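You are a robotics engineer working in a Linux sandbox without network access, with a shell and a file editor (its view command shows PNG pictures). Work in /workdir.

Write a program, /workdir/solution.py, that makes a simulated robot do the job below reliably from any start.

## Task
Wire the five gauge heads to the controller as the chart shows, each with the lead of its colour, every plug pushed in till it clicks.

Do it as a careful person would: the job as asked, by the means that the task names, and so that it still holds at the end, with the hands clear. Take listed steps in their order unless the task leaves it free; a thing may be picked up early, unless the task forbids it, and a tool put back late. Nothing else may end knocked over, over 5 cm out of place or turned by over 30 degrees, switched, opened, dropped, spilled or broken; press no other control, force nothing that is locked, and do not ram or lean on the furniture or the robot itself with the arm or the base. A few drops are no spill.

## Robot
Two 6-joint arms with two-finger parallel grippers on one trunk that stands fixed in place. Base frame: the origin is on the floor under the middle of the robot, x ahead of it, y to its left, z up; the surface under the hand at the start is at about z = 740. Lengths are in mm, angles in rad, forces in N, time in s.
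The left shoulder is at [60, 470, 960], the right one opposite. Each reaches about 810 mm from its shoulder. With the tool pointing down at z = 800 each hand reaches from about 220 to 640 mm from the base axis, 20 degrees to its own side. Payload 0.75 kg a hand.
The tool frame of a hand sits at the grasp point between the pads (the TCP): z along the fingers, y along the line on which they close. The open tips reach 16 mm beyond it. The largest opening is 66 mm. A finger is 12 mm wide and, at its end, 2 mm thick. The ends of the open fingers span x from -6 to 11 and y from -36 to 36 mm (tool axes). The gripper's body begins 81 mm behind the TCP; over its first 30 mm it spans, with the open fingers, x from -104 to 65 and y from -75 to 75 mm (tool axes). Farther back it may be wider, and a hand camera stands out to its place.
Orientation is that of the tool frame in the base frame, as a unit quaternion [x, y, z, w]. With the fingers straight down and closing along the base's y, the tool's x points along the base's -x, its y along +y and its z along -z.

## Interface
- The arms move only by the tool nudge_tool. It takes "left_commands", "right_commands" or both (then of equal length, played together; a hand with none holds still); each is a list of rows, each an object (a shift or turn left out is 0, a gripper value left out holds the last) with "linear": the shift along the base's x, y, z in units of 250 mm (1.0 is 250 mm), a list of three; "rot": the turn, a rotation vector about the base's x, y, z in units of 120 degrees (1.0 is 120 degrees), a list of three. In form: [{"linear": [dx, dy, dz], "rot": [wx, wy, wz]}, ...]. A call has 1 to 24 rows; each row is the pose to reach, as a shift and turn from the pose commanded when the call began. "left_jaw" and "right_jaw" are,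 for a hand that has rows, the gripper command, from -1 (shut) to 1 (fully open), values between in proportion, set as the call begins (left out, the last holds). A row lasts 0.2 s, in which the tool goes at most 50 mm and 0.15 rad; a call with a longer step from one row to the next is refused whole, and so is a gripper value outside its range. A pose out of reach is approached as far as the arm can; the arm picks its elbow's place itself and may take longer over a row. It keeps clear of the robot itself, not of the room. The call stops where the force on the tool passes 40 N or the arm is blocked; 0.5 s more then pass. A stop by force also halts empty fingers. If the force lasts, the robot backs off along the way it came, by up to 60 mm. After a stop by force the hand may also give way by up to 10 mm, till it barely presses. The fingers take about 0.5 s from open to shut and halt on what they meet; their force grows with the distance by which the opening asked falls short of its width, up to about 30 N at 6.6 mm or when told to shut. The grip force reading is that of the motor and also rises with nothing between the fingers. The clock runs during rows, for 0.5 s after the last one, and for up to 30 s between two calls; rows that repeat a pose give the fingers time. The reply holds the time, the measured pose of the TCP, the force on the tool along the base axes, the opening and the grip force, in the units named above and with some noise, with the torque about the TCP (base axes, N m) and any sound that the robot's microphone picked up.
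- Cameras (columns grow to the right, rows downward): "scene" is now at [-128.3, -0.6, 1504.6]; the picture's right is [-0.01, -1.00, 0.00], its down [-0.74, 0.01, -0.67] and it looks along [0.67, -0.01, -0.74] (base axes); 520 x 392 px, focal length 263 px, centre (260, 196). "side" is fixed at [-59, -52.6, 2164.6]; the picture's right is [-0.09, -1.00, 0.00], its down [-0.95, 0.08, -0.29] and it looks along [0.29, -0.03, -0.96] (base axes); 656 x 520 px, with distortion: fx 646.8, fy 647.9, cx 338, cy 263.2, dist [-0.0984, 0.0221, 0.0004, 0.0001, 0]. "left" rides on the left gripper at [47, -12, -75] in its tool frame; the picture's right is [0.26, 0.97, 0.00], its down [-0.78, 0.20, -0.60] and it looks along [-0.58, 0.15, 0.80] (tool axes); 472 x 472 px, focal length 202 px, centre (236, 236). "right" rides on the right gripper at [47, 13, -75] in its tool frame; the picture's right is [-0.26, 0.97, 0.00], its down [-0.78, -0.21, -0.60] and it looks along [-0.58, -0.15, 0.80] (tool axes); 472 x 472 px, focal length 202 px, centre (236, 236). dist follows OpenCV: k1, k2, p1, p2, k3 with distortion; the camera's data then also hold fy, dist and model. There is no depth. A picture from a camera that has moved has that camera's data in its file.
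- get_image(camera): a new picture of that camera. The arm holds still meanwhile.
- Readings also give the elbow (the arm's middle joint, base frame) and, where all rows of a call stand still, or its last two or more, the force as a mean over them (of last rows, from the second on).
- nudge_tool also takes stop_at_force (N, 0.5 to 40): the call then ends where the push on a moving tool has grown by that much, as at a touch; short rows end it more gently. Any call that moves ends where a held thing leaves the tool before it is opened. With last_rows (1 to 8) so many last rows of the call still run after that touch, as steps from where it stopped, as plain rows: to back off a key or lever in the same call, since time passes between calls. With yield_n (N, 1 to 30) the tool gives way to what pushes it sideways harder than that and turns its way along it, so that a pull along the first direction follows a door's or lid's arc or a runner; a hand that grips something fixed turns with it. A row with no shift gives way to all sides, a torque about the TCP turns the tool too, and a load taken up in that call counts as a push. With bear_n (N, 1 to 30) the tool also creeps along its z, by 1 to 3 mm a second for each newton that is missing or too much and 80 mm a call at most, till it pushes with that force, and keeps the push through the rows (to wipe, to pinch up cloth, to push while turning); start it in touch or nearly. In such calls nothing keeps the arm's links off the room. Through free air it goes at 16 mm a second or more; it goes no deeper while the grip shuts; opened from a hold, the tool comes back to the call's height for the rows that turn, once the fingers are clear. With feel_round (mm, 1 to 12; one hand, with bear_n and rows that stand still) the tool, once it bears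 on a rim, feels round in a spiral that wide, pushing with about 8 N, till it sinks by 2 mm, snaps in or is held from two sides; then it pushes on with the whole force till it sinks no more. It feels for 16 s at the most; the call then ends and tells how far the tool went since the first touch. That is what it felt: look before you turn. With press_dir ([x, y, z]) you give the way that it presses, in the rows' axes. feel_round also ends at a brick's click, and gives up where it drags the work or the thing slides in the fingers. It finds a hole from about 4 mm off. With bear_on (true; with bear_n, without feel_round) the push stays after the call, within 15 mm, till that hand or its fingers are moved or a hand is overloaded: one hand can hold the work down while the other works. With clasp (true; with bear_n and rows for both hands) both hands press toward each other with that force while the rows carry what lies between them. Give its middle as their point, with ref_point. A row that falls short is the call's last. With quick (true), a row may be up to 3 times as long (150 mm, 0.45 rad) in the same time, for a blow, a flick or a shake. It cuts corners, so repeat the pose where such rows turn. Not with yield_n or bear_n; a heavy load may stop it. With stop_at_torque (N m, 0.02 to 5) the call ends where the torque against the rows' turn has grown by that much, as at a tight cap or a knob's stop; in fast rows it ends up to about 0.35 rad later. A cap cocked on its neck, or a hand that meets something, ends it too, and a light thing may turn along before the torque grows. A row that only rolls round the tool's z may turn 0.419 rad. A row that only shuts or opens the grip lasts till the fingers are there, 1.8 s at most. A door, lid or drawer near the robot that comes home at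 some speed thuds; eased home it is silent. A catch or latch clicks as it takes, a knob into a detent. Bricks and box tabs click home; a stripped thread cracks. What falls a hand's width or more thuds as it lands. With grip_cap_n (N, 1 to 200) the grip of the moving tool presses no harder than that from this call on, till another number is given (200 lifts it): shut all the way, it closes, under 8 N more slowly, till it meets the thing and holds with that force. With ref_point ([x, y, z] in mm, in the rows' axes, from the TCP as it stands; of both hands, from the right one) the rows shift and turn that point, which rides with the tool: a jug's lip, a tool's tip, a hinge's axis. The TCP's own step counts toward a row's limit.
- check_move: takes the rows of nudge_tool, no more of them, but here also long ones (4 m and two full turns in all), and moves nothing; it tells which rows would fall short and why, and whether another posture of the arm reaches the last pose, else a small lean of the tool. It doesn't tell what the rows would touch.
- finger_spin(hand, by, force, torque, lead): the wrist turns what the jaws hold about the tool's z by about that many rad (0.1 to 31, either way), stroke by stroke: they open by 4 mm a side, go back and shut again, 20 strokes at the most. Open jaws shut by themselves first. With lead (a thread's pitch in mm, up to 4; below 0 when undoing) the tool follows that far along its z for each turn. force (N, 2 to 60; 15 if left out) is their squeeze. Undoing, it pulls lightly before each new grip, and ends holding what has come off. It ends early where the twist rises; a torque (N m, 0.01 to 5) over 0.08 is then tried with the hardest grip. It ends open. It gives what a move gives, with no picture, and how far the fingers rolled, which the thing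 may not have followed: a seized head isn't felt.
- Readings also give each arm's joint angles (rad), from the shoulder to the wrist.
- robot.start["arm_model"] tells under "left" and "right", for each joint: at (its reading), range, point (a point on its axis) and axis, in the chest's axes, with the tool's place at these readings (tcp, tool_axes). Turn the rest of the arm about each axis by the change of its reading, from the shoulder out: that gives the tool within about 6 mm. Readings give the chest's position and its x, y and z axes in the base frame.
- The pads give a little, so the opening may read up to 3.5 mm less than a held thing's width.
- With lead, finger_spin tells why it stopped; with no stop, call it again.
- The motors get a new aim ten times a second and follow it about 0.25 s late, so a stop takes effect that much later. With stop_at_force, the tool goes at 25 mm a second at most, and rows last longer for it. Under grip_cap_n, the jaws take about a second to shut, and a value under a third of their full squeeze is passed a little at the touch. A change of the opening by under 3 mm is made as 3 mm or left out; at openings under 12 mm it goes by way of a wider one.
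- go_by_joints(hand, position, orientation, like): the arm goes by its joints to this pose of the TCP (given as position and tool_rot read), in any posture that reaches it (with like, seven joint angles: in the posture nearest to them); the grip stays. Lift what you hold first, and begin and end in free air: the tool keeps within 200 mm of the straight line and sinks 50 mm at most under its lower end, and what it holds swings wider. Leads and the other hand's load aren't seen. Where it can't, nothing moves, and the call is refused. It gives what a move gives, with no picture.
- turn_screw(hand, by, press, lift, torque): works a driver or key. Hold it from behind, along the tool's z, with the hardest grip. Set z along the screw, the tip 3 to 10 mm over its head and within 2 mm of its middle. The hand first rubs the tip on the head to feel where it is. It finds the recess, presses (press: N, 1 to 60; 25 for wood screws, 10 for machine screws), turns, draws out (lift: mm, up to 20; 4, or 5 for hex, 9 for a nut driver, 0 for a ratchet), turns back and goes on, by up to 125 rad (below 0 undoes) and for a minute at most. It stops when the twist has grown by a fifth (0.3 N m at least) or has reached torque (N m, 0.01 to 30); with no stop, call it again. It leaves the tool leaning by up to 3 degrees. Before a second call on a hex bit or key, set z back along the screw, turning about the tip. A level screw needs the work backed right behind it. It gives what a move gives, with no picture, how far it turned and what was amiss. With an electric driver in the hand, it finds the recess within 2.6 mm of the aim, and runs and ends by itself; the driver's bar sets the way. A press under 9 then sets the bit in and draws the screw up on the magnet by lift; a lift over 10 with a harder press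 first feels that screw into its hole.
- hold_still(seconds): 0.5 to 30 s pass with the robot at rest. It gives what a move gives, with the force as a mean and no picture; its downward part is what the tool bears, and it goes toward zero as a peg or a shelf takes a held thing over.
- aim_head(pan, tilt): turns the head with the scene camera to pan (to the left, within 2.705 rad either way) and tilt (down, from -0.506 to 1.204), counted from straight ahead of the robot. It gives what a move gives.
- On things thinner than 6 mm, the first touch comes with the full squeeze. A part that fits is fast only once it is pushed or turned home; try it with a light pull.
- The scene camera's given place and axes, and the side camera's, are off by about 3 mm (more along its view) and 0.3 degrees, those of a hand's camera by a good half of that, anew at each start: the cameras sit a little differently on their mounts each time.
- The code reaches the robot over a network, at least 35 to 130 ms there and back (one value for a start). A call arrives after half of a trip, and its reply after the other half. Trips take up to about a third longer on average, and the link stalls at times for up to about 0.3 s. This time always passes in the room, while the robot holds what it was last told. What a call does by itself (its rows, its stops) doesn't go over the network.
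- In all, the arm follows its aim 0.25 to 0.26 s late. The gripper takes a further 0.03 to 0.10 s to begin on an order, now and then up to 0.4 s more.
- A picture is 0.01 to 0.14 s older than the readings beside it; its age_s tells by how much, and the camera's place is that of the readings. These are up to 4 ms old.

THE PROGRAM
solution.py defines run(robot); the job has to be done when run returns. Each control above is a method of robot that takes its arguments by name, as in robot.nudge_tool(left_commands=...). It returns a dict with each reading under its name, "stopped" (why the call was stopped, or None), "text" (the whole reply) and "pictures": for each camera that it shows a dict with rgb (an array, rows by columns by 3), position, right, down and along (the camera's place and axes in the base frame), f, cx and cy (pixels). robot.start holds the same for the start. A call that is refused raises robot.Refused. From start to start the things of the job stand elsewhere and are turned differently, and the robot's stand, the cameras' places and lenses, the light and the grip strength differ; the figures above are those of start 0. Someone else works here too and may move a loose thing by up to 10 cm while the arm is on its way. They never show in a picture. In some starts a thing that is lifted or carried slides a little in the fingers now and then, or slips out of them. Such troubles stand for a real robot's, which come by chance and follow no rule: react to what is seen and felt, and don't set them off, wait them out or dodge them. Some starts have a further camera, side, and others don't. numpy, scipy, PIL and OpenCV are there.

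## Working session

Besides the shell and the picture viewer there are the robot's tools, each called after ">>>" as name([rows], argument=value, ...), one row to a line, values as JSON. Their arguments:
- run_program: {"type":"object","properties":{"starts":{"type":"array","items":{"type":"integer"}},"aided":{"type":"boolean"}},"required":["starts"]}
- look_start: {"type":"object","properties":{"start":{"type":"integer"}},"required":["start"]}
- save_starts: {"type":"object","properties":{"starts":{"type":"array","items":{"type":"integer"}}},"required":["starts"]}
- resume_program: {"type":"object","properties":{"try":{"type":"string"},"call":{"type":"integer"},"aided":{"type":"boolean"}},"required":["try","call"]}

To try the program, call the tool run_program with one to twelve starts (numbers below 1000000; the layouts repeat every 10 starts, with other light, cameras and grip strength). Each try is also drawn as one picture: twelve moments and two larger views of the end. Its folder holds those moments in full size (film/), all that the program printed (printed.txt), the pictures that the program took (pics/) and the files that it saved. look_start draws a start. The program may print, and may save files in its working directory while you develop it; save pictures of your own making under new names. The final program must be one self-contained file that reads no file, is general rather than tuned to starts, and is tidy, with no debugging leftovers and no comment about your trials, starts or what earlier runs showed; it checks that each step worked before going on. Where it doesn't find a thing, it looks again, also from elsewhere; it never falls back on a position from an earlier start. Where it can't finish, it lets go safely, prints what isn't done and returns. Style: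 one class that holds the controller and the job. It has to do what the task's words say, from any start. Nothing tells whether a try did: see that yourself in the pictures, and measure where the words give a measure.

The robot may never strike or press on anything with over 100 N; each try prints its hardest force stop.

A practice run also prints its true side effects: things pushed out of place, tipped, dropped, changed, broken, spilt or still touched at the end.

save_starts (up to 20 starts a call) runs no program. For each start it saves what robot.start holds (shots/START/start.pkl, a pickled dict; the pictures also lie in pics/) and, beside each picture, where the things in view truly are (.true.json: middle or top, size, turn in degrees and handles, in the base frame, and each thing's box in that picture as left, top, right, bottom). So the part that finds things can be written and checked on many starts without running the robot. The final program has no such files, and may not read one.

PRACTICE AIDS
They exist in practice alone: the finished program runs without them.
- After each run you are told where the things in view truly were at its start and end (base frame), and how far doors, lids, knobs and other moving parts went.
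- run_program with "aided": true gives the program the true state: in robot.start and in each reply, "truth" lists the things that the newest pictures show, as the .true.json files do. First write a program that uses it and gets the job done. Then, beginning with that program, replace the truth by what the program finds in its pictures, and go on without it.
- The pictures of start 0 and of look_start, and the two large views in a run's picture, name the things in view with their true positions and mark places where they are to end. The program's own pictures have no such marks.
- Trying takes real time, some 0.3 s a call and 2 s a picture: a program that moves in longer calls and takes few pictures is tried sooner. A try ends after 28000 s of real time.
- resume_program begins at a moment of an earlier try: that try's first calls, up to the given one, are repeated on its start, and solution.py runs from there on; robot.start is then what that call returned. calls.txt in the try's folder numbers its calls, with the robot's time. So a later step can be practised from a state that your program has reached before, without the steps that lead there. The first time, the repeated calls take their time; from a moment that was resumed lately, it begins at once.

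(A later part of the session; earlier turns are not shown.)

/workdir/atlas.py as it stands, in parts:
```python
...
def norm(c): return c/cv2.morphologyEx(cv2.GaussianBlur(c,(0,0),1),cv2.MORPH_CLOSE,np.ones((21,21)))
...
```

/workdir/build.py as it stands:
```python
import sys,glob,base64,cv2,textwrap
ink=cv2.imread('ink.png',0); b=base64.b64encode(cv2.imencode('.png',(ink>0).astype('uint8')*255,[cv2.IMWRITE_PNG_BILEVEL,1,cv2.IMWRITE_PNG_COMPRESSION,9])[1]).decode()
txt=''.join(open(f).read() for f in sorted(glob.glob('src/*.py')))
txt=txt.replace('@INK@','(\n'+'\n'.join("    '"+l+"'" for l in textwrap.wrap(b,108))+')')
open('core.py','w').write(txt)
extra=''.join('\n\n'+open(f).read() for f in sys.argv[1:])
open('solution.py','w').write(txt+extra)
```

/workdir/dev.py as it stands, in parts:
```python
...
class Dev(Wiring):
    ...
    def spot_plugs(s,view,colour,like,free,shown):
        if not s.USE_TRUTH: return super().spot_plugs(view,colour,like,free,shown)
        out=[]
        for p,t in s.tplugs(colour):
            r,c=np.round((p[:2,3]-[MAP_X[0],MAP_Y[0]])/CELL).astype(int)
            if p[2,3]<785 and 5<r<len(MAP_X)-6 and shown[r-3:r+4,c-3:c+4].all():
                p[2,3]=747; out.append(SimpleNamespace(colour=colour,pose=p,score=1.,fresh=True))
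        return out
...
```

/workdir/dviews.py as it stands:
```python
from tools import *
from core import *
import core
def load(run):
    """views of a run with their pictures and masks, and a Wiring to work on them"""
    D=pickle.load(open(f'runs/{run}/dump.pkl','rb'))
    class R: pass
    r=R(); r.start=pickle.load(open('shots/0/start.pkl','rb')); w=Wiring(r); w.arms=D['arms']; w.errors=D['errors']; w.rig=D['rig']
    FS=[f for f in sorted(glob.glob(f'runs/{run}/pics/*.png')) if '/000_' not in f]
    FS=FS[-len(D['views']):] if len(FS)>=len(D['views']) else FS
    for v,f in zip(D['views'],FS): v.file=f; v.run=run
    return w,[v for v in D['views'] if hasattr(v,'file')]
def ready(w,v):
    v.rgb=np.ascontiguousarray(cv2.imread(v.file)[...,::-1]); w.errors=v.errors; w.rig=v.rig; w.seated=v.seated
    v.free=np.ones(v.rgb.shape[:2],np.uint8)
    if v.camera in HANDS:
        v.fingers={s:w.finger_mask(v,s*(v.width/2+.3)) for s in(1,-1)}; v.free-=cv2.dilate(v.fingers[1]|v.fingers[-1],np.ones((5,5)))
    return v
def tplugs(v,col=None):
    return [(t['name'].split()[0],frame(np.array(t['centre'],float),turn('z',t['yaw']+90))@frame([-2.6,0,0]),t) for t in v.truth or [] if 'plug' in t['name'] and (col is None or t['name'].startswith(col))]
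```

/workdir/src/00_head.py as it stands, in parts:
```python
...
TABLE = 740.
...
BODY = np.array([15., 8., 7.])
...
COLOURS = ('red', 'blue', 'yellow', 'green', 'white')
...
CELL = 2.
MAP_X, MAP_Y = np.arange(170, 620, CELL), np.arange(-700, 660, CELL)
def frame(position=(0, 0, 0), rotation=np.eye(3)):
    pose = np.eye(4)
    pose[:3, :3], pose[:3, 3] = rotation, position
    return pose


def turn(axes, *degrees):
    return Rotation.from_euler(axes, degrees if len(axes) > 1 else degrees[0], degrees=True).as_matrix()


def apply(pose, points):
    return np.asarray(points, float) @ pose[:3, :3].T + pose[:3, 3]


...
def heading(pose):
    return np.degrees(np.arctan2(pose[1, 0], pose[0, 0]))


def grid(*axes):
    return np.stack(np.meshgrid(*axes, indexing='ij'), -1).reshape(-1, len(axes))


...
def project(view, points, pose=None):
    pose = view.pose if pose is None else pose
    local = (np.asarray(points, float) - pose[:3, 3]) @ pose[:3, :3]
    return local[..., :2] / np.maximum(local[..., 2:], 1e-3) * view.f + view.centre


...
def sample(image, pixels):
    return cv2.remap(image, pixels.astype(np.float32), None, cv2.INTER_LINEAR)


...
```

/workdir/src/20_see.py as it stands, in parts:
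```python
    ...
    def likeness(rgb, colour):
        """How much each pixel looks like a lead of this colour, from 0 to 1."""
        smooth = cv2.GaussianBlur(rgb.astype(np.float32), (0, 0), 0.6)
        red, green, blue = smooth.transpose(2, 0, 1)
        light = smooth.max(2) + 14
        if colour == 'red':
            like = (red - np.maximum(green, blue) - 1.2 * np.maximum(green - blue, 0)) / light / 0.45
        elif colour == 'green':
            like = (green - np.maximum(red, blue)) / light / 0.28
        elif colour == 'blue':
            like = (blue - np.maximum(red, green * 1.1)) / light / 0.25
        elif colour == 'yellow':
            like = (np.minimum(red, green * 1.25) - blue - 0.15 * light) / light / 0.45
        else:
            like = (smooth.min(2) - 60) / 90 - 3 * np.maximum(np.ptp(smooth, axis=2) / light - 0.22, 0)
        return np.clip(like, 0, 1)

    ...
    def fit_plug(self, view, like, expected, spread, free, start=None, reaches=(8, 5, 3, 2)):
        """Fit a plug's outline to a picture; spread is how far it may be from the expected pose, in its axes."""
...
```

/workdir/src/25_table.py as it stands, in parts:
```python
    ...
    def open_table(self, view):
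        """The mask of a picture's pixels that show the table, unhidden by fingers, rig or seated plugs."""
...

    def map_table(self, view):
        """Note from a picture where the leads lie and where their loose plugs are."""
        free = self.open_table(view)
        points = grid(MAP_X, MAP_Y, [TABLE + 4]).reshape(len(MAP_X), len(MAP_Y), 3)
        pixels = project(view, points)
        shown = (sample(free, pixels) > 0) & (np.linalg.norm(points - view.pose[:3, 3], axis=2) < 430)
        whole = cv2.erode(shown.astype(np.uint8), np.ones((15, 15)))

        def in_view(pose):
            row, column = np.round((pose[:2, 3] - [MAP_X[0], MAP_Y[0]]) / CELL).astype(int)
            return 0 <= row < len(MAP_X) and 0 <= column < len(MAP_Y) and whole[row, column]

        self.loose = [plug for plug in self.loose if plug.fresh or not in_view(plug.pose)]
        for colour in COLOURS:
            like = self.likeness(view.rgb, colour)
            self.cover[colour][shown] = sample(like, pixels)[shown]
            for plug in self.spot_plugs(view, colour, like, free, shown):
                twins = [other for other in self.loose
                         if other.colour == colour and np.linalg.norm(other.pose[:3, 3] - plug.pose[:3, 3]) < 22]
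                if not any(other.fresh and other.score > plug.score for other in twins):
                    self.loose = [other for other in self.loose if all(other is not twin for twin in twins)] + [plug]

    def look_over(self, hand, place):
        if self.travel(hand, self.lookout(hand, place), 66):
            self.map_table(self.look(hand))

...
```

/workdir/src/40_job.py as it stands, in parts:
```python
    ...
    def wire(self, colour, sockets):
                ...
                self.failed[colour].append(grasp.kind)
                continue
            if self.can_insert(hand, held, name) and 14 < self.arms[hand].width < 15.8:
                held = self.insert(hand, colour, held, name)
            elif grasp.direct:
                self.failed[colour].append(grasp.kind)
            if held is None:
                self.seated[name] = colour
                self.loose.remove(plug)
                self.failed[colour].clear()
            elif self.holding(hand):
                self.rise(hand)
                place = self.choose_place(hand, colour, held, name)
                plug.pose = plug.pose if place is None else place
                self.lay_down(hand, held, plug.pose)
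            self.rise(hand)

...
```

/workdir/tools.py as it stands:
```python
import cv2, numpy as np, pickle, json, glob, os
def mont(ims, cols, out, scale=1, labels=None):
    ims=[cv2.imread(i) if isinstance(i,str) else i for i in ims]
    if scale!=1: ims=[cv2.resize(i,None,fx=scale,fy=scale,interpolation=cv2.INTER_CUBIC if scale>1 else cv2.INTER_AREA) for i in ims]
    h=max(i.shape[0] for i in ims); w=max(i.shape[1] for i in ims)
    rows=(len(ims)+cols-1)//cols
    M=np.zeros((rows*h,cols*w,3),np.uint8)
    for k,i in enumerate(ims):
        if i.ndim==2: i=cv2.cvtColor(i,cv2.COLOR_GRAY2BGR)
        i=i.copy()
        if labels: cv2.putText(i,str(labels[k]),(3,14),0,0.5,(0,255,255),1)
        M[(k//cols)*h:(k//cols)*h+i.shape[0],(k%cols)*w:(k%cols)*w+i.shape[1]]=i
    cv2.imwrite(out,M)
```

View /workdir/start0/pics/000_side.png

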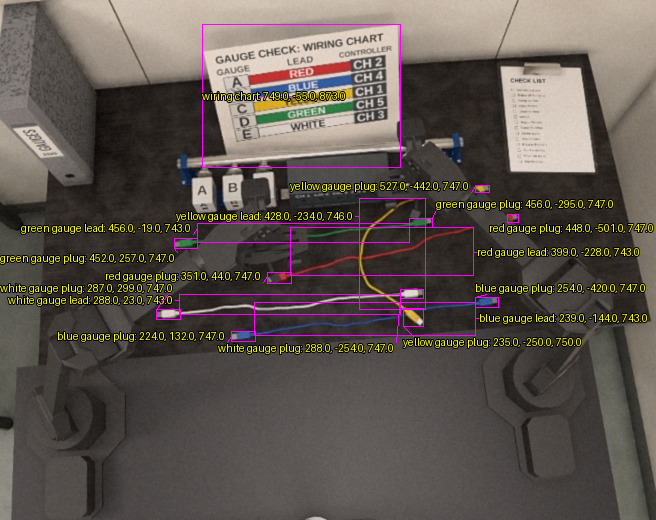

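```bash
cd /workdir && cat t19.py; ls runs/012_start3 runs/012_start3/pics | head -40; grep -c . runs/012_start3/log.txt; grep -v "    tip" runs/012_start3/log.txt | cut -c1-260 | sed -n 1,120p
```

```text
from tools import *
from core import *
np.set_printoptions(precision=2,suppress=True,linewidth=200)
for s in range(10):
    T={}
    for c in('side','scene','left','right'):
        t=json.load(open(f'shots/{s}/pics/000_{c}.true.json')); t=t if isinstance(t,list) else t.get('things',t.get('truth'))
        for a in t:
            if 'plug' not in a['name'] and 'lead' not in a['name']: T[a['name']]=(a.get('centre'),a.get('size'),a.get('yaw'))
    print(s,T)
class R: pass
r=R(); r.start=pickle.load(open('shots/0/start.pkl','rb')); w=Wiring(r)
h='left'; p=r.start['pictures'][h]; ims=[]
xs=np.arange(600,140,-3.); ys=np.arange(700,-300,-3.); G=grid(xs,ys); P=np.c_[G,np.full(len(G),747.)]
for (x,y,z,yaw,tilt,op) in[(360,400,940,0,-15,66),(360,400,940,0,-15,0),(430,400,940,0,-30,66),(400,400,940,15,-25,66),(400,400,940,-15,-25,66),(400,300,1000,-15,-25,66),(350,400,940,90,-25,66),(350,400,940,-90,-25,66)]:
    w.arms[h].width=op; v=w.view_of(h,p); pose=tool_frame([x,y,z],yaw,tilt)@w.mount(h)
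    m=sample(v.free,project(v,P,pose).reshape(len(xs),len(ys),2)).astype(float)
    d=np.linalg.norm(P-pose[:3,3],axis=1).reshape(m.shape)
    im=cv2.cvtColor((m*np.where(d<400,255,np.where(d<470,170,90))).astype(np.uint8),cv2.COLOR_GRAY2BGR)
    for X in(180,515): cv2.line(im,(0,(600-X)//3),(400,(600-X)//3),(0,0,255))
    for Y in(0,y): cv2.line(im,((700-Y)//3,0),((700-Y)//3,200),(255,0,0))
    im[-2:]=im[:,-2:]=(0,255,0)
    ims.append(im); print(x,y,z,yaw,tilt,w.joints_for(h,tool_frame([x,y,z],yaw,tilt)))
mont(ims,4,'tmp/a.png',1,list(range(8)))
runs/012_start3:
calls.txt
dump.pkl
film
film.png
log.txt
pics
printed.txt
solution.py

runs/012_start3/pics:
000_left.json
000_left.png
000_right.json
000_right.png
000_scene.json
000_scene.png
000_side.json
000_side.png
006_scene.json
006_scene.png
009_left.json
009_left.png
013_left.json
013_left.png
016_left.json
016_left.png
020_left.json
020_left.png
023_left.json
023_left.png
030_right.json
030_right.png
033_right.json
033_right.png
037_right.json
037_right.png
041_right.json
041_right.png
044_right.json
438
[8 t11 r18] rig left n 12 jump [-7.15 -0.84  5.53] [-2.19  1.63  2.91] misfit 0.1 loc-glob [ 0. -0. -0.]
[11 t13 r23] rig left n 8 jump [-0.9   0.41 -0.44] [ 0.05 -0.06 -0.05] misfit 0.3 loc-glob [ 0.05 -0.04  0.12]
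[14 t16 r28] rig left n 7 jump [ 1.27 -0.1   0.14] [ 0.06 -0.09  0.05] misfit 0.3 loc-glob [ 0.01  0.05 -0.02]
[17 t20 r36] rig left n 11 jump [-2.18  1.   -1.2 ] [ 0.03  0.07 -0.01] misfit 0.9 loc-glob [ 0.24  0.03 -0.02]
[20 t23 r40] rig left n 9 jump [-0.01  0.01  0.34] [ 0.05 -0.02 -0.07] misfit 0.7 loc-glob [ 0.09  0.07 -0.13]
[20 t23 r40] TRAVEL FAILED left [441.7   1.  850. ] [-120.   15. -180.] None
[25 t31 r54] rig right n 16 jump [ 5.23 -5.56 -0.59] [-1.15  0.96  2.79] misfit 0.4 loc-glob [ 0.01 -0.01  0.01]
[28 t35 r60] rig right n 13 jump [ 1.31 -1.18 -0.26] [-0.06  0.07  0.12] misfit 0.8 loc-glob [0.09 0.01 0.12]
[31 t38 r66] rig right n 10 jump [ 0.5   0.26 -0.48] [0.16 0.08 0.13] misfit 0.5 loc-glob [-0.08 -0.03  0.17]
[34 t45 r78] rig right n 17 jump [-0.16  0.44 -0.58] [ 0.04  0.07 -0.01] misfit 0.5 loc-glob [ 0.01 -0.12  0.15]
[37 t48 r83] rig right n 13 jump [-0.57 -0.   -0.5 ] [ 0.03  0.06 -0.03] misfit 1.0 loc-glob [0.23 0.04 0.31]
[40 t52 r90] rig right n 12 jump [ 0.31 -0.07  0.02] [0.03 0.   0.09] misfit 0.7 loc-glob [ 0.04 -0.09 -0.02]
[40 t52 r90] RIG [ 516.7  -161.63  794.84   -0.  ] sag [ 0.24  1.02 -1.45 -0.44]
[40 t52 r90] left [-0.41 -0.14  0.19  2.37 -0.63  0.48] [-0.98  2.18 -0.34] [-0.03 -0.   -0.02] [-0.5   1.42  0.36]
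[40 t52 r90] right [-0.25  0.27 -0.38  0.74  0.94 -3.37] [ 0.92 -0.53 -0.59] [-0.1   0.12 -0.01] [ 0.35 -1.35 -0.29]
[43 t56 r97] survey right [ 450. -401.  907.] 0.1s r(436,-547,-96|1.00) y(416,-436,-94|1.00) g(393,-358,-83|1.00)
[46 t59 r103] survey right [ 456. -141.  905.] 0.1s r(436,-547,-96|1.00) y(416,-436,-94|1.00) g(393,-358,-83|1.00)
[49 t62 r109] survey right [ 387. -128.  934.] 0.2s r(436,-547,-96|1.00) b(245,87,93|1.00) y(416,-436,-94|1.00) g(393,-358,-83|1.00) w(290,-314,-94|1.00)
[52 t66 r115] survey right [ 388. -410.  942.] 0.1s r(436,-547,-96|1.00) b(245,87,93|1.00) b(276,-459,-87|1.00) y(416,-436,-94|1.00) g(393,-358,-83|1.00) w(290,-314,-94|1.00)
[55 t68 r120] survey left [448. 401. 905.] 0.1s r(436,-547,-96|1.00) b(245,87,93|1.00) b(276,-459,-87|1.00) y(416,-436,-94|1.00) g(393,-358,-83|1.00) w(290,-314,-94|1.00) w(405,214,85|1.00)
[58 t72 r126] survey left [457. 141. 903.] 0.1s r(436,-547,-96|1.00) b(245,87,93|1.00) b(276,-459,-87|1.00) y(416,-436,-94|1.00) g(393,-358,-83|1.00) w(290,-314,-94|1.00) y(456,109,86|1.00) w(405,214,85|1.00)
[61 t74 r131] survey left [386. 129. 935.] 0.1s r(436,-547,-96|1.00) b(276,-459,-87|1.00) y(416,-436,-94|1.00) g(393,-358,-83|1.00) w(290,-314,-94|1.00) b(245,87,93|1.00) y(456,109,86|1.00) g(326,185,97|1.00) w(405,214,85|1.00)
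[64 t78 r137] survey left [389. 411. 943.] 0.1s r(436,-547,-96|1.00) b(276,-459,-87|1.00) y(416,-436,-94|1.00) g(393,-358,-83|1.00) w(290,-314,-94|1.00) b(245,87,93|1.00) y(456,109,86|1.00) w(405,214,85|1.00) g(326,185,97|1.00)
[64 t78 r138] PLAN yellow CH1 [ 416.2 -436.4  747. ] [-94.   0.   0.] right direct tilt 35 lean 0 (np.int64(4), 0) flip False cost 1.7 room 19.8
[68 t85 r148] close q1.00 [ 416.2 -439.1  747.8] [-94.2   0.    0.7] truth [(array([ 416.2, -436.4,  747. ]), 266.0, 90, [740.0, 754.0])]
[71 t89 r153] grip right 0 -> 14.9 at [ 416.5 -434.   759.3] F [-10.7, -5.0, 9.6]
[74 t92 r162] held q0.96 tip [ 3.9  0.1 -1.5] tilt 35.3 yaxis [-0.  1.  0.] w 14.9
[78 t98 r189] rig right n 13 jump [-0.11  0.33 -0.03] [ 0.03  0.06 -0.03] misfit 1.0 loc-glob [ 0.16 -0.19  0.2 ]
[78 t98 r189] held q0.92 tip [ 3.7  0.2 -1.1] tilt 34.6 yaxis [-0.02  1.   -0.02] w 14.9
[81 t100 r198] rig right n 10 jump [-0.07  0.   -0.23] [ 0.04  0.04 -0.  ] misfit 0.8 loc-glob [ 0.08 -0.02  0.33]
[81 t100 r198] held q0.62 tip [ 5.4 -0.1 -2. ] tilt 35.1 yaxis [-0.01  1.   -0.  ] w 14.9
[81 t100 r198] push [0.  0.5]
[98 t115 r240] HEARD snap
[99 t116 r241] CLICKED
[101 t118 r246] grip right 27 -> 26.7 at [497.5 -76.  807.9] F [-3.2, -4.1, 0.2]
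[106 t126 r258] survey left [458. 140. 905.] 0.2s y(500,196,32|1.00) w(405,214,85|1.00)
[106 t126 r259] PLAN yellow C [499.8 195.6 747. ] [32.  0.  0.] left direct tilt 35 lean -7 (np.int64(-3), 0) flip False cost 5.6 room 9.8
[110 t132 r267] close q1.00 [501.9 195.3 748.4] [31.7  0.4  0. ] truth [(array([499.8, 195.6, 747. ]), 32.0, 90, [740.0, 754.0])]
[116 t139 r280] grip left 0 -> 14.9 at [491.7 189.5 761.2] F [-11.2, 8.3, 10.0]
[119 t142 r291] held q0.97 tip [-4.5  0.4 -0.4] tilt 34.0 yaxis [-0.  1. -0.] w 14.9
[124 t148 r311] rig left n 6 jump [0.06 0.06 0.21] [ 0.03 -0.06  0.03] misfit 0.8 loc-glob [-0.16 -0.16 -0.22]
[124 t148 r311] held q0.96 tip [-4.6  0.4 -0.2] tilt 33.8 yaxis [ 0.    1.   -0.01] w 14.9
[127 t150 r322] rig NOT seen left
[127 t150 r322] held q0.70 tip [-4.1  0.3 -0.6] tilt 37.6 yaxis [ 0.03  1.   -0.03] w 14.9
[127 t150 r322] push [0.  0.5]
[138 t160 r349] MISSED
[143 t165 r364] rig left n 8 jump [ 0.11 -0.16  0.49] [-0.03  0.08 -0.04] misfit 1.3 loc-glob [ 0.08  0.26 -0.3 ]
[143 t165 r364] held q0.82 tip [-4.3  0.3 -0.4] tilt 35.5 yaxis [ 0.01  1.   -0.  ] w 14.9
[146 t168 r373] rig NOT seen left
[146 t168 r373] held q0.91 tip [-4.6  0.3 -0.2] tilt 35.3 yaxis [0.01 1.   0.  ] w 14.9
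[146 t168 r373] push [0.  0.5]
[164 t183 r419] HEARD snap
[165 t184 r421] CLICKED
[167 t186 r425] grip left 27 -> 26.7 at [488.    9.2 808.2] F [3.6, -4.2, -0.9]
[168 t188 r427] SEATED {'CH1': 'yellow', 'C': 'yellow'}
[173 t193 r434] survey right [ 451. -402.  905.] 0.1s r(436,-547,-96|1.00) g(393,-358,-83|1.00)
[176 t196 r438] survey left [447. 401. 906.] 0.1s r(436,-547,-96|1.00) g(393,-358,-83|1.00) w(405,214,85|1.00)
[179 t198 r442] survey left [390. 410. 940.] 0.1s r(436,-547,-96|1.00) g(393,-358,-83|1.00) w(405,214,85|1.00) g(326,185,97|1.00)
[182 t201 r446] survey right [ 392. -409.  940.] 0.1s r(436,-547,-96|1.00) w(405,214,85|1.00) g(326,185,97|1.00) b(276,-459,-87|1.00) g(393,-358,-83|1.00) w(290,-314,-94|1.00)
[185 t204 r451] survey right [ 453. -139.  904.] 0.1s r(436,-547,-96|1.00) w(405,214,85|1.00) g(326,185,97|1.00) b(276,-459,-87|1.00) g(393,-358,-83|1.00) w(290,-314,-94|1.00)
[188 t207 r455] survey right [ 386. -129.  935.] 0.1s r(436,-547,-96|1.00) w(405,214,85|1.00) g(326,185,97|1.00) b(276,-459,-87|1.00) g(393,-358,-83|1.00) w(290,-314,-94|1.00)
[192 t213 r464] survey left [454. 141. 904.] 0.1s r(436,-547,-96|1.00) g(326,185,97|1.00) b(276,-459,-87|1.00) g(393,-358,-83|1.00) w(290,-314,-94|1.00) w(405,214,85|1.00)
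[195 t215 r468] survey left [387. 129. 934.] 0.1s r(436,-547,-96|1.00) b(276,-459,-87|1.00) g(393,-358,-83|1.00) w(290,-314,-94|1.00) b(244,87,89|1.00) g(326,185,97|1.00) w(405,214,85|1.00)
[199 t221 r474] survey right [ 419. -351.  867.] 0.1s b(276,-459,-87|1.00) w(290,-314,-94|1.00) b(244,87,89|1.00) g(326,185,97|1.00) w(405,214,85|1.00) r(436,-547,-96|1.00) g(393,-358,-83|1.00)
[203 t226 r480] survey left [420. 351. 867.] 0.1s b(276,-459,-87|1.00) w(290,-314,-94|1.00) b(244,87,89|1.00) g(326,185,97|1.00) w(405,214,85|1.00) r(436,-547,-96|1.00) g(393,-358,-83|1.00)
[207 t231 r487] survey right [ 369. -352.  865.] 0.1s b(276,-459,-87|1.00) b(244,87,89|1.00) g(326,185,97|1.00) w(405,214,85|1.00) r(436,-547,-96|1.00) g(393,-358,-83|1.00) w(290,-314,-94|1.00)
[211 t236 r494] survey left [366. 349. 866.] 0.1s b(276,-459,-87|1.00) b(244,87,89|1.00) g(326,185,97|1.00) w(405,214,85|1.00) r(436,-547,-96|1.00) g(393,-358,-83|1.00) w(290,-314,-94|1.00)
[215 t241 r500] survey right [ 416. -500.  864.] 0.1s b(276,-459,-87|1.00) b(244,87,89|1.00) g(326,185,97|1.00) w(405,214,85|1.00) g(393,-358,-83|1.00) w(290,-314,-94|1.00) r(436,-547,-96|1.00)
[218 t244 r505] survey right [ 372. -502.  866.] 0.1s b(244,87,89|1.00) g(326,185,97|1.00) w(405,214,85|1.00) g(393,-358,-83|1.00) r(436,-547,-96|1.00) b(276,-459,-87|1.00) w(290,-314,-94|1.00)
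[221 t247 r510] survey left [419. 500. 866.] 0.1s b(244,87,89|1.00) g(326,185,97|1.00) w(405,214,85|1.00) g(393,-358,-83|1.00) r(436,-547,-96|1.00) b(276,-459,-87|1.00) w(290,-314,-94|1.00)
[224 t250 r515] survey left [375. 501. 867.] 0.1s b(244,87,89|1.00) g(326,185,97|1.00) w(405,214,85|1.00) g(393,-358,-83|1.00) r(436,-547,-96|1.00) b(276,-459,-87|1.00) w(290,-314,-94|1.00)
[227 t254 r519] survey right [ 290. -500.  866.] 0.1s b(244,87,89|1.00) g(326,185,97|1.00) w(405,214,85|1.00) g(393,-358,-83|1.00) w(290,-314,-94|1.00) r(436,-547,-96|1.00) b(276,-459,-87|1.00)
[230 t258 r525] survey left [289. 500. 865.] 0.1s b(244,87,89|1.00) g(326,185,97|1.00) w(405,214,85|1.00) g(393,-358,-83|1.00) w(290,-314,-94|1.00) r(436,-547,-96|1.00) b(276,-459,-87|1.00)
[233 t261 r530] survey right [ 291. -350.  868.] 0.1s b(244,87,89|1.00) g(326,185,97|1.00) w(405,214,85|1.00) r(436,-547,-96|1.00) b(276,-459,-87|1.00) g(393,-358,-83|1.00) w(290,-314,-94|1.00)
[236 t264 r534] survey right [ 290. -198.  864.] 0.1s b(244,87,89|1.00) g(326,185,97|1.00) w(405,214,85|1.00) r(436,-547,-96|1.00) b(276,-459,-87|1.00) w(290,-314,-94|1.00) g(393,-358,-83|1.00)
[239 t267 r538] survey right [ 370. -199.  864.] 0.1s b(244,87,89|1.00) g(326,185,97|1.00) w(405,214,85|1.00) r(436,-547,-96|1.00) b(276,-459,-87|1.00) w(290,-314,-94|1.00) r(492,-3,84|1.00) g(393,-358,-83|1.00)
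[239 t267 r538] PLAN red CH2 [ 436.3 -547.4  747. ] [-96.   0.   0.] right direct tilt 35 lean 0 (np.int64(4), 0) flip False cost 0.8 room 42.1
[243 t275 r550] close q0.98 [ 436.3 -548.9  747.6] [-95.9   0.4   0.6] truth [(array([ 436.3, -547.4,  747. ]), 264.0, 90, [740.0, 754.0])]
[247 t280 r555] grip right 0 -> 14.9 at [ 435.6 -542.6  759.1] F [6.3, 2.9, -0.3]
[250 t283 r561] held q0.90 tip [ 0.6  0.4 -0.6] tilt 33.3 yaxis [-0.03  1.   -0.01] w 14.9
[254 t290 r588] rig right n 12 jump [0.09 0.37 0.07] [ 0.02  0.04 -0.04] misfit 1.2 loc-glob [ 0.   -0.21  0.05]
[254 t290 r588] held q0.79 tip [ 2.7  0.1 -1.4] tilt 33.1 yaxis [-0.03  1.    0.  ] w 14.9
[257 t292 r597] rig right n 8 jump [-0.07  0.63 -0.34] [-0.06  0.01 -0.05] misfit 1.7 loc-glob [ 0.1  -0.36  0.26]
[257 t292 r597] held q0.80 tip [ 3.1 -0.  -1.5] tilt 32.7 yaxis [-0.04  1.   -0.  ] w 14.9
[257 t292 r597] push [0.  0.5]
[273 t306 r646] HEARD snap
[274 t307 r649] STOP stopped (right hand): the force on the tool passed its limit at 40 N (the readings are from after the stop); the commanded pose is now the measured one
[274 t307 r649] CLICKED
[276 t309 r654] grip right 27 -> 26.7 at [ 495.7 -119.5  807.7] F [1.1, 1.5, -0.6]
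[280 t314 r662] survey right [ 457. -140.  905.] 0.1s 
[284 t320 r673] survey left [458. 140. 900.] 0.1s r(503,94,25|1.00) w(405,214,85|1.00)
[284 t320 r673] PLAN red A [502.6  93.9 747. ] [25.  0.  0.] left direct tilt 35 lean -7 (np.int64(-3), 0) flip False cost 7.5 room 7.1
[288 t326 r681] close q1.00 [505.2  93.  748.5] [24.6  1.  -0.2] truth [(array([502.6,  93.9, 747. ]), 25.0, 90, [740.0, 754.0])]
[294 t332 r691] grip left 0 -> 14.9 at [493.4  88.5 760.5] F [2.5, -6.8, 0.6]
[297 t335 r702] held q0.93 tip [-4.5  0.1  0.5] tilt 37.1 yaxis [ 0.01  1.   -0.01] w 14.9
[301 t339 r718] rig NOT seen left
[301 t339 r718] held q0.89 tip [-3.8  0.4  0.3] tilt 37.7 yaxis [-0.01  1.   -0.  ] w 14.9
[304 t341 r726] rig NOT seen left
[304 t341 r726] held q0.79 tip [-4.1  0.3  0.5] tilt 37.0 yaxis [-0.02  1.    0.01] w 14.9
[304 t341 r726] push [0.  0.5]
[323 t357 r776] HEARD snap
[324 t358 r778] CLICKED
[326 t360 r783] grip left 27 -> 26.7 at [489.6 147.8 809.5] F [2.3, -4.4, -2.1]
[327 t362 r785] SEATED {'CH1': 'yellow', 'C': 'yellow', 'CH2': 'red', 'A': 'red'}
[331 t366 r792] survey left [457. 142. 906.] 0.1s w(405,214,85|1.00)
[335 t370 r799] survey right [ 387. -411.  940.] 0.1s w(405,214,85|1.00) b(276,-459,-87|1.00) g(393,-358,-83|1.00) w(290,-314,-94|1.00)
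[335 t370 r800] PLAN white CH3 [404.8 214.4 747. ] [85.  0.  0.] left move tilt 10 lean 0 (np.int64(4), 0) flip False cost 8.6 room 33.6
[338 t374 r807] survey left [384. 131. 934.] 0.1s b(276,-459,-87|1.00) g(393,-358,-83|1.00) w(290,-314,-94|1.00) b(244,87,89|1.00) g(326,185,97|1.00) w(405,214,85|1.00)
[342 t380 r816] close q0.94 [407.  214.1 748.2] [84.5 -0.2 -1.3] truth [(array([404.8, 214.4, 747. ]), 85.0, 90, [740.0, 754.0])]
[349 t389 r829] grip left 0 -> 14.9 at [405.6 215.7 760.4] F [12.8, -11.1, -1.8]
[352 t392 r841] held q0.83 tip [ 3.   0.4 -3.6] tilt 9.9 yaxis [-0.    1.   -0.02] w 14.9
[352 t392 r842] PLACE [400.  80. 747.] [60.  0.  0.] 0.2s
[356 t397 r867] grip left 30 -> 29.8 at [400.7  79.5 760.1] F [-10.8, 14.7, 4.9]
[360 t403 r877] survey left [455. 140. 906.] 0.1s w(398,85,46|1.00)
[364 t407 r885] survey right [ 391. -411.  942.] 0.1s w(398,85,46|1.00) b(276,-459,-87|1.00) g(393,-358,-83|1.00) w(290,-399,-85|1.00)
[364 t407 r886] PLAN white CH3 [398.2  85.1 747. ] [46.  0.  0.] right direct tilt 35 lean 0 (np.int64(4), 0) flip False cost 0.3 room 52.6
[368 t415 r897] close q0.74 [400.2  84.8 751.6] [46.5 -4.5 -2.4] truth [(array([398.2,  85.1, 748. ]), 46.0, 85, [739.0, 757.0])]
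[371 t418 r904] grip right 0 -> 14.9 at [396.1  81.1 763.7] F [-9.1, -15.9, 5.7]
[374 t421 r916] held q0.91 tip [ 3.5 -0.4  1.2] tilt 36.4 yaxis [-0.    1.    0.01] w 14.9
[378 t426 r938] rig right n 12 jump [0.05 0.3  0.22] [ 0.04  0.02 -0.02] misfit 1.1 loc-glob [-0.02 -0.2  -0.13]
```

```bash
cd /workdir && cat > t22.py <<'E'
from dviews import *
import sys
ims=[];lab=[]
for run in ['012_start2','012_start6']:
    w,V=load(run); V=[v for v in V if getattr(v,'kind','')=='survey']; print(run,len(V))
    for v in V[:8:2]:
        ims.append(cv2.imread(v.file)[::-1,::-1]); lab.append(run[-1]+':%d'%v.n)
for run in ['012_start3','012_start9']:
    w,V=load(run); V=[v for v in V if getattr(v,'kind','')=='survey']; print(run,len(V))
mont(ims,4,'tmp/a.png',1,lab)
E
python t22.py
```

```text
012_start2 8
012_start6 33
012_start3 46
012_start9 8
```

View /workdir/tmp/a.png

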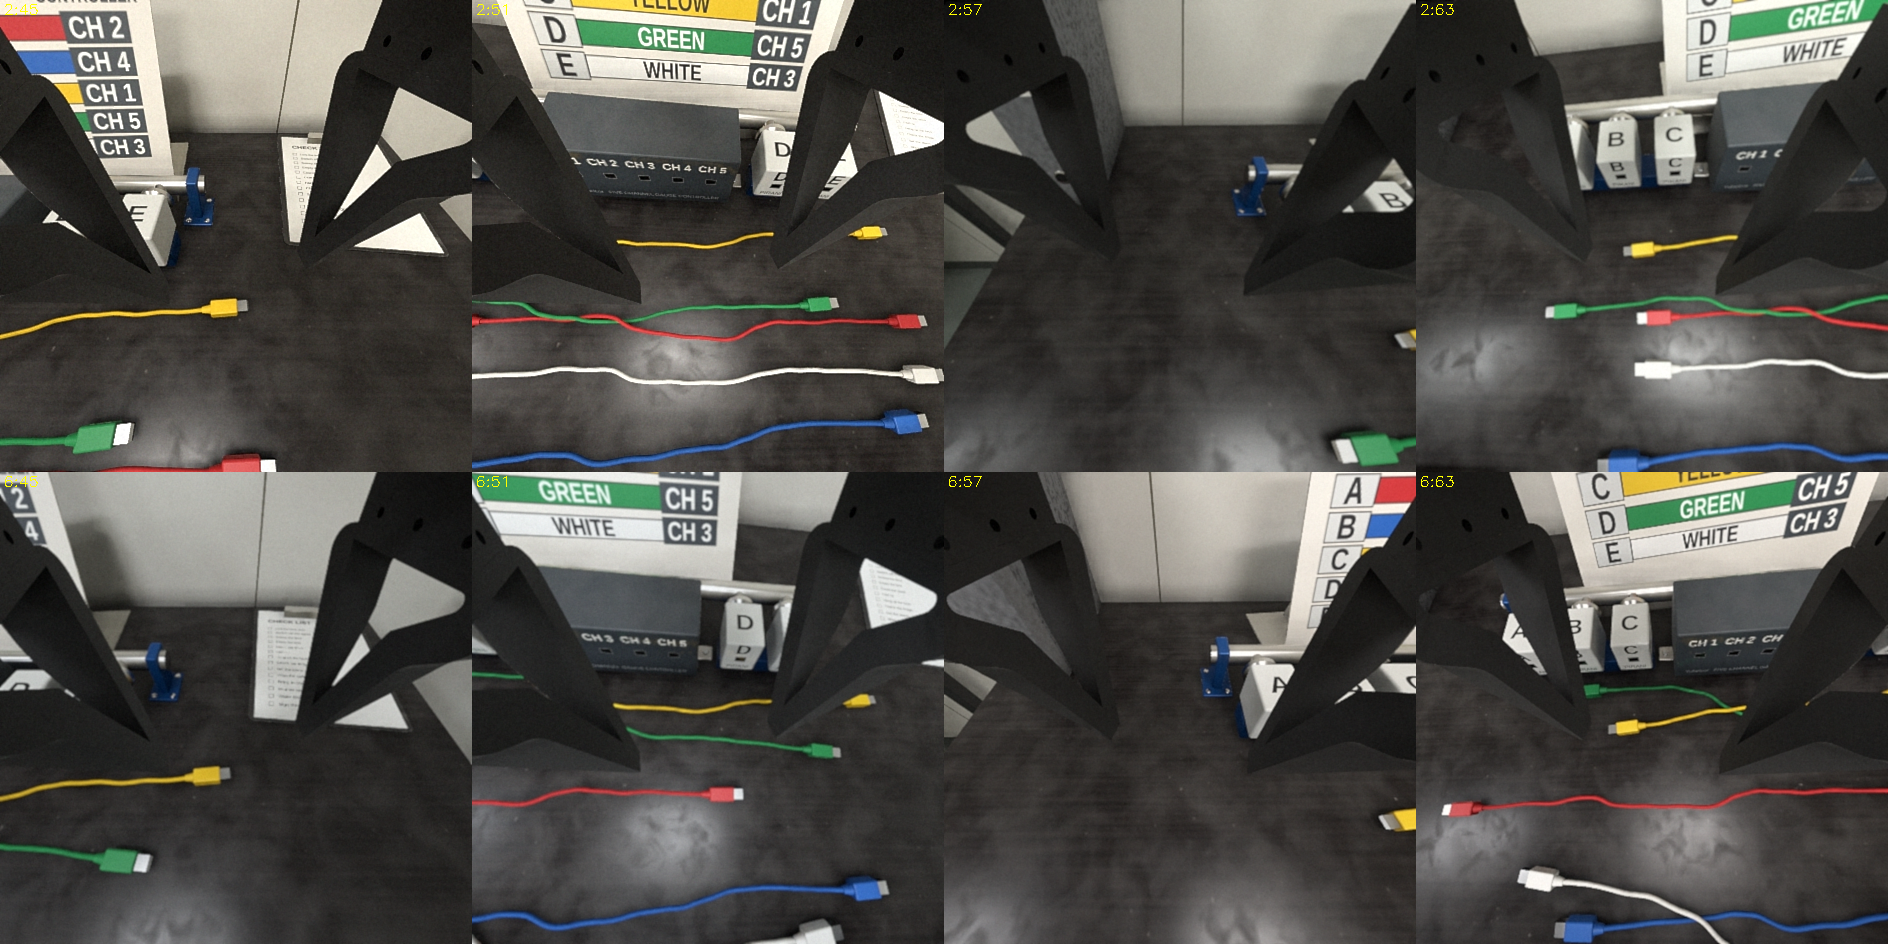

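```bash
cd /workdir && python - <<'E'
import re
s=open('src/25_table.py').read()
old=s[s.index('    def map_table(self, view):'):s.index('    def look_over(self')]
new='''    def spot_plugs(self, view, colour, like, free, cover):
        """The loose plugs of one colour that a picture shows; cover is its map of that colour."""
        body = grid([-11, -5, 0, 5, 11], [-5, 0, 5], [0])
        tail = grid([-19, -23, -29, -34], [-2.5, 0, 2.5], [0])
        ring = np.r_[grid([-12, -4, 4, 12], [-12, 12]), grid([-21, -27], [-9, 9]), grid([20], [-10, 10]), grid([31, 35], [-3, 3])]
        model = np.r_[body, tail, np.c_[ring, np.full(len(ring), -7)], np.c_[ring, np.full(len(ring), 7)]]
        thick, found = cv2.blur(cover, (7, 7)), []
        for _ in range(8):
            row, column = np.unravel_index(thick.argmax(), thick.shape)
            if thick[row, column] < 0.45:
                break
            cv2.circle(thick, (int(column), int(row)), int(24 / CELL), 0, -1)
            places = grid(MAP_X[row] + np.arange(-12, 13, 2), MAP_Y[column] + np.arange(-12, 13, 2), np.radians(np.arange(0, 360, 15)))
            cos, sin = np.cos(places[:, 2:]), np.sin(places[:, 2:])
            x, y, z = model.T
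            pixels = project(view, np.stack([places[:, :1] + cos * x - sin * y, places[:, 1:2] + sin * x + cos * y,
                                             TABLE + BODY[2] + z + 0 * cos], -1))
            on_body, on_tail, low, high = np.split(sample(like, pixels), np.cumsum([len(body), len(tail), len(ring)]), 1)
            scores = (on_body.mean(1) + 0.6 * on_tail.reshape(len(places), -1, 3).max(2).mean(1)
                      - 1.6 * np.minimum(low, high).mean(1)) / 1.6
            best = scores.argmax()
            if scores[best] < 0.45 or sample(free, pixels[best][None])[0].mean() < 0.9:
                continue
            pose = frame([*places[best, :2], TABLE + BODY[2]], turn('z', np.degrees(places[best, 2])))
            fit = self.fit_plug(view, like, pose, [4, 4, .3, .15, .05, .15], free, reaches=(3, 2))
            if fit is not None and fit.quality > 0.3:
                found.append(SimpleNamespace(colour=colour, score=scores[best] + fit.quality, fresh=True, raw=(scores[best], fit.quality),
                                             pose=frame([*fit.pose[:2, 3], pose[2, 3]], turn('z', heading(fit.pose)))))
        return found

    def map_table(self, view):
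        """Note from a picture where the leads lie and where their loose plugs are."""
        free = self.open_table(view)
        points = grid(MAP_X, MAP_Y, [TABLE + 5]).reshape(len(MAP_X), len(MAP_Y), 3)
        pixels = project(view, points)
        shown = (sample(free, pixels) > 0) & (np.linalg.norm(points - view.pose[:3, 3], axis=2) < 430)
        whole = cv2.erode(shown.astype(np.uint8), np.ones((25, 25)))

        def in_view(pose):
            row, column = np.round((pose[:2, 3] - [MAP_X[0], MAP_Y[0]]) / CELL).astype(int)
            return 0 <= row < len(MAP_X) and 0 <= column < len(MAP_Y) and whole[row, column]

        self.loose = [plug for plug in self.loose if plug.fresh or not in_view(plug.pose)]
        for colour in COLOURS:
            like = self.likeness(view.rgb, colour)
            cover = sample(like, pixels) * shown
            self.cover[colour][shown] = cover[shown]
            for plug in self.spot_plugs(view, colour, like, free, cover):
                twins = [other for other in self.loose
                         if other.colour == colour and np.linalg.norm(other.pose[:3, 3] - plug.pose[:3, 3]) < 22]
                if not any(other.fresh and other.score > plug.score for other in twins):
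                    self.forget(twins)
                    self.loose.append(plug)

    def forget(self, plugs):
        self.loose = [other for other in self.loose if all(other is not plug for plug in plugs)]

'''
s=s.replace(old,new)
open('src/25_table.py','w').write(s)
s=open('src/40_job.py').read().replace('self.loose.remove(plug)','self.forget([plug])')
open('src/40_job.py','w').write(s)
s=open('src/20_see.py').read()
s=s.replace('''            like = (smooth.min(2) - 60) / 90 - 3''','''            grey = smooth.min(2)
            ground = np.clip(cv2.morphologyEx(grey, cv2.MORPH_OPEN, np.ones((45, 45))) + 20, 60, 200)
            like = (grey - ground) / np.minimum(90, 0.6 * (255 - ground)) - 3''')
open('src/20_see.py','w').write(s)
E
python build.py dev.py
cat > t23.py <<'E'
from dviews import *
import sys,time
np.set_printoptions(precision=2,suppress=True,linewidth=200)
runs=sys.argv[1:] or ['012_start2','012_start3','012_start6','012_start9']
TP=[];FP=[];FN=[]; t0=time.time(); n=0
for run in runs:
    w,V=load(run)
    for v in V:
        if getattr(v,'kind','')!='survey': continue
        ready(w,v); w.loose=[]; w.map_table(v); n+=1
        T=[(c,p,t) for c,p,t in tplugs(v) if p[2,3]<785]; free=w.open_table(v); used=set()
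        for pl in w.loose:
            m=[(np.linalg.norm(p[:2,3]-pl.pose[:2,3]),i) for i,(c,p,t) in enumerate(T) if c==pl.colour]
            if m and min(m)[0]<14:
                i=min(m)[1]; used.add(i); dh=(heading(pl.pose)-heading(T[i][1])+180)%360-180
                TP.append((min(m)[0],abs(dh),*pl.raw))
                if abs(dh)>12 or sum(pl.raw)<1.1: print('weak',run,v.n,pl.colour,pl.pose[:2,3].round(),'dh %.0f'%dh,np.array(pl.raw),T[i][2]['tilt'])
            else: FP.append(pl); print('FP',run,v.n,pl.colour,pl.pose[:2,3].round(),np.array(pl.raw))
        for i,(c,p,t) in enumerate(T):
            px=project(v,apply(p,grid([-34,-20,0,20,35],[-12,0,12],[0])))
            if i not in used and sample(free,px[None])[0].all() and np.linalg.norm(p[:3,3]-v.pose[:3,3])<415: FN.append(1); print('FN',run,v.n,c,p[:3,3].round(),px.mean(0).round())
TP=np.array(TP); print(len(TP),len(FP),len(FN),'pct',np.percentile(TP,[1,10,50,90,99],axis=0),(time.time()-t0)/n)
E
python t23.py
```

```text
FP 012_start2 45 white [ 562. -678.] [0.74 0.38]
FP 012_start2 48 yellow [ 471. -366.] [0.9  0.37]
FP 012_start2 54 white [ 579. -488.] [0.72 0.52]
FP 012_start2 54 white [ 606. -491.] [0.62 0.53]
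FP 012_start2 66 white [265. 662.] [0.76 0.5 ]
FP 012_start3 43 red [ 445. -410.] [0.76 0.3 ]
FP 012_start3 43 white [ 574. -651.] [0.61 0.53]
FP 012_start3 49 white [ 301. -145.] [0.65 0.35]
FP 012_start3 49 white [304. -94.] [0.66 0.37]
weak 012_start3 52 white [ 288. -312.] dh -180 [0.9 0.6] 90
FP 012_start3 52 white [ 299. -361.] [0.6  0.38]
FP 012_start3 52 white [ 416. -449.] [0.88 0.5 ]
FN 012_start3 52 yellow [ 416. -436.  747.] [230. 214.]
FP 012_start3 55 white [581. 669.] [0.62 0.74]
FP 012_start3 55 white [548. 622.] [0.6  0.68]
FP 012_start3 55 white [547. 562.] [0.67 0.55]
FP 012_start3 61 white [353.   9.] [0.68 0.36]
FP 012_start3 64 white [292. 561.] [0.83 0.33]
FN 012_start3 106 yellow [500. 196. 747.] [281. 179.]
FP 012_start3 173 red [ 445. -413.] [0.76 0.42]
FP 012_start3 173 white [ 568. -717.] [0.61 0.36]
FP 012_start3 173 white [ 573. -658.] [0.58 0.46]
FP 012_start3 176 white [581. 670.] [0.63 0.74]
FP 012_start3 176 white [546. 620.] [0.6  0.61]
FP 012_start3 176 white [548. 562.] [0.66 0.48]
FP 012_start3 182 red [ 445. -428.] [0.76 0.34]
FP 012_start3 182 white [ 299. -362.] [0.56 0.32]
FP 012_start3 188 green [ 388. -335.] [0.71 0.33]
FP 012_start3 188 white [ 303. -105.] [0.57 0.36]
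FP 012_start3 195 yellow [333.  23.] [0.64 0.34]
FP 012_start3 207 red [ 485. -152.] [0.85 0.31]
weak 012_start3 207 white [ 290. -313.] dh 179 [0.92 0.51] 90
FP 012_start3 207 white [ 287. -358.] [0.74 0.32]
FP 012_start3 211 white [569. 554.] [0.89 0.38]
FP 012_start3 215 white [ 571. -626.] [0.72 0.65]
FP 012_start3 215 white [ 596. -593.] [0.66 0.47]
FP 012_start3 215 white [ 573. -598.] [0.81 0.55]
FP 012_start3 224 white [477. 574.] [0.68 0.35]
FP 012_start3 227 white [ 572. -637.] [0.65 0.32]
FP 012_start3 227 white [ 574. -667.] [0.61 0.41]
FP 012_start3 227 white [ 588. -592.] [0.66 0.5 ]
FP 012_start3 230 white [415. 637.] [0.46 0.31]
FP 012_start3 230 white [238. 611.] [0.49 0.37]
FP 012_start3 233 blue [ 276. -442.] [0.78 0.4 ]
FP 012_start3 335 white [ 310. -377.] [0.51 0.35]
FP 012_start3 335 white [ 270. -346.] [0.52 0.43]
FP 012_start3 338 red [310. -38.] [0.77 0.32]
FP 012_start3 338 white [350.   8.] [0.63 0.4 ]
FP 012_start3 364 white [ 316. -379.] [0.58 0.41]
FP 012_start3 405 white [ 309. -343.] [0.58 0.4 ]
FP 012_start3 405 white [ 311. -377.] [0.56 0.38]
FP 012_start3 479 white [ 572. -681.] [0.58 0.33]
FP 012_start3 479 white [ 575. -647.] [0.6  0.57]
FP 012_start3 482 yellow [278. -35.] [0.7  0.32]
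FP 012_start3 526 green [350. -65.] [0.76 0.38]
FP 012_start3 573 white [ 304. -337.] [0.61 0.33]
FP 012_start3 644 white [312. 123.] [0.47 0.41]
FP 012_start3 644 white [302.  46.] [0.59 0.56]
FP 012_start6 45 white [ 564. -627.] [0.72 0.48]
FP 012_start6 45 white [ 582. -439.] [0.66 0.57]
FP 012_start6 48 white [ 609. -436.] [0.87 0.5 ]
FP 012_start6 48 white [ 586. -434.] [0.7  0.48]
FP 012_start6 54 white [ 581. -439.] [0.78 0.53]
FN 012_start6 63 blue [222. 220. 747.] [304.  22.]
FP 012_start6 114 green [491. 116.] [0.79 0.39]
FN 012_start6 117 blue [222. 220. 747.] [307.  17.]
FP 012_start6 190 white [ 574. -445.] [0.77 0.53]
FP 012_start6 237 white [ 558. -624.] [0.72 0.46]
FP 012_start6 237 white [ 575. -438.] [0.72 0.54]
FP 012_start6 237 white [ 598. -440.] [0.56 0.36]
FP 012_start6 240 red [337.  85.] [0.7  0.38]
FP 012_start6 258 white [ 593. -434.] [0.82 0.47]
FN 012_start6 258 yellow [428. -41. 751.] [339. 114.]
FP 012_start6 275 white [ 599. -435.] [0.86 0.45]
FP 012_start6 290 white [ 594. -434.] [0.77 0.49]
FP 012_start6 309 white [ 584. -433.] [0.73 0.48]
FP 012_start6 328 white [ 582. -433.] [0.71 0.47]
FN 012_start6 331 blue [ 253. -325.  747.] [79. 62.]
FP 012_start6 339 white [ 606. -435.] [0.83 0.46]
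FP 012_start6 358 white [ 609. -436.] [0.83 0.46]
FP 012_start6 361 red [335.  90.] [0.69 0.4 ]
FP 012_start6 369 white [ 593. -434.] [0.83 0.47]
FP 012_start6 386 yellow [342. -35.] [0.69 0.34]
FP 012_start6 410 white [ 584. -433.] [0.72 0.47]
FP 012_start6 413 red [335.  90.] [0.69 0.37]
FP 012_start6 429 white [ 599. -434.] [0.83 0.51]
FP 012_start6 446 red [330. -29.] [0.71 0.35]
FP 012_start9 42 white [ 583. -389.] [0.72 0.59]
FP 012_start9 42 white [ 574. -423.] [0.61 0.34]
FP 012_start9 45 white [ 572. -432.] [0.65 0.67]
FP 012_start9 45 white [ 583. -389.] [0.67 0.44]
FP 012_start9 48 red [331.  89.] [0.73 0.31]
FP 012_start9 48 green [351.  35.] [0.74 0.41]
FP 012_start9 51 white [ 571. -445.] [0.73 0.57]
FP 012_start9 51 white [ 582. -389.] [0.66 0.56]
FP 012_start9 51 white [ 580. -416.] [0.5 0.3]
151 88 6 pct [[ 0.38  0.04  0.66  0.33]
 [ 1.13  0.17  0.88  0.47]
 [ 3.7   0.72  0.99  0.81]
 [ 6.24  4.14  1.    1.  ]
 [ 9.43 94.54  1.    1.  ]] 0.47398329534028705
```

```bash
cd /workdir && cat > t24.py <<'E'
from dviews import *
import sys
ims=[];lab=[]
for a in sys.argv[1:]:
    run,n,col,x,y=a.split(','); w,V=load(run if '_' in run else '012_start'+run); v=ready(w,[v for v in V if v.n==int(n)][0])
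    u=project(v,[float(x),float(y),747]); like=w.likeness(v.rgb,col)
    for im in (v.rgb[...,::-1].copy(),cv2.cvtColor((like*255).astype(np.uint8),cv2.COLOR_GRAY2BGR)):
        im=im.copy(); im[w.open_table(v)==0]//=2
        ims.append(cv2.resize(cv2.getRectSubPix(im,(77,77),tuple(map(float,u))),None,fx=3,fy=3,interpolation=cv2.INTER_CUBIC)); lab.append(a)
    print(a,v.rgb[int(u[1]),int(u[0])])
mont(ims,8,'tmp/a.png',1,lab)
E
python t24.py 3,52,yellow,416,-436 3,52,white,288,-312 3,43,red,445,-410 2,48,yellow,471,-366 3,106,yellow,500,196 6,63,blue,222,220 6,258,yellow,428,-41 6,331,blue,253,-325 3,207,red,485,-152 3,64,white,292,561 3,207,white,290,-313 3,644,white,302,46
```

```text
3,52,yellow,416,-436 [254 254 168]
3,52,white,288,-312 [255 255 255]
3,43,red,445,-410 [54 48 42]
2,48,yellow,471,-366 [199 168  64]
3,106,yellow,500,196 [255 217  57]
6,63,blue,222,220 [ 37  73 131]
6,258,yellow,428,-41 [176 143  25]
6,331,blue,253,-325 [ 27  60 116]
3,207,red,485,-152 [74 40 36]
3,64,white,292,561 [180 178 163]
3,207,white,290,-313 [255 255 255]
3,644,white,302,46 [151 140 132]
```

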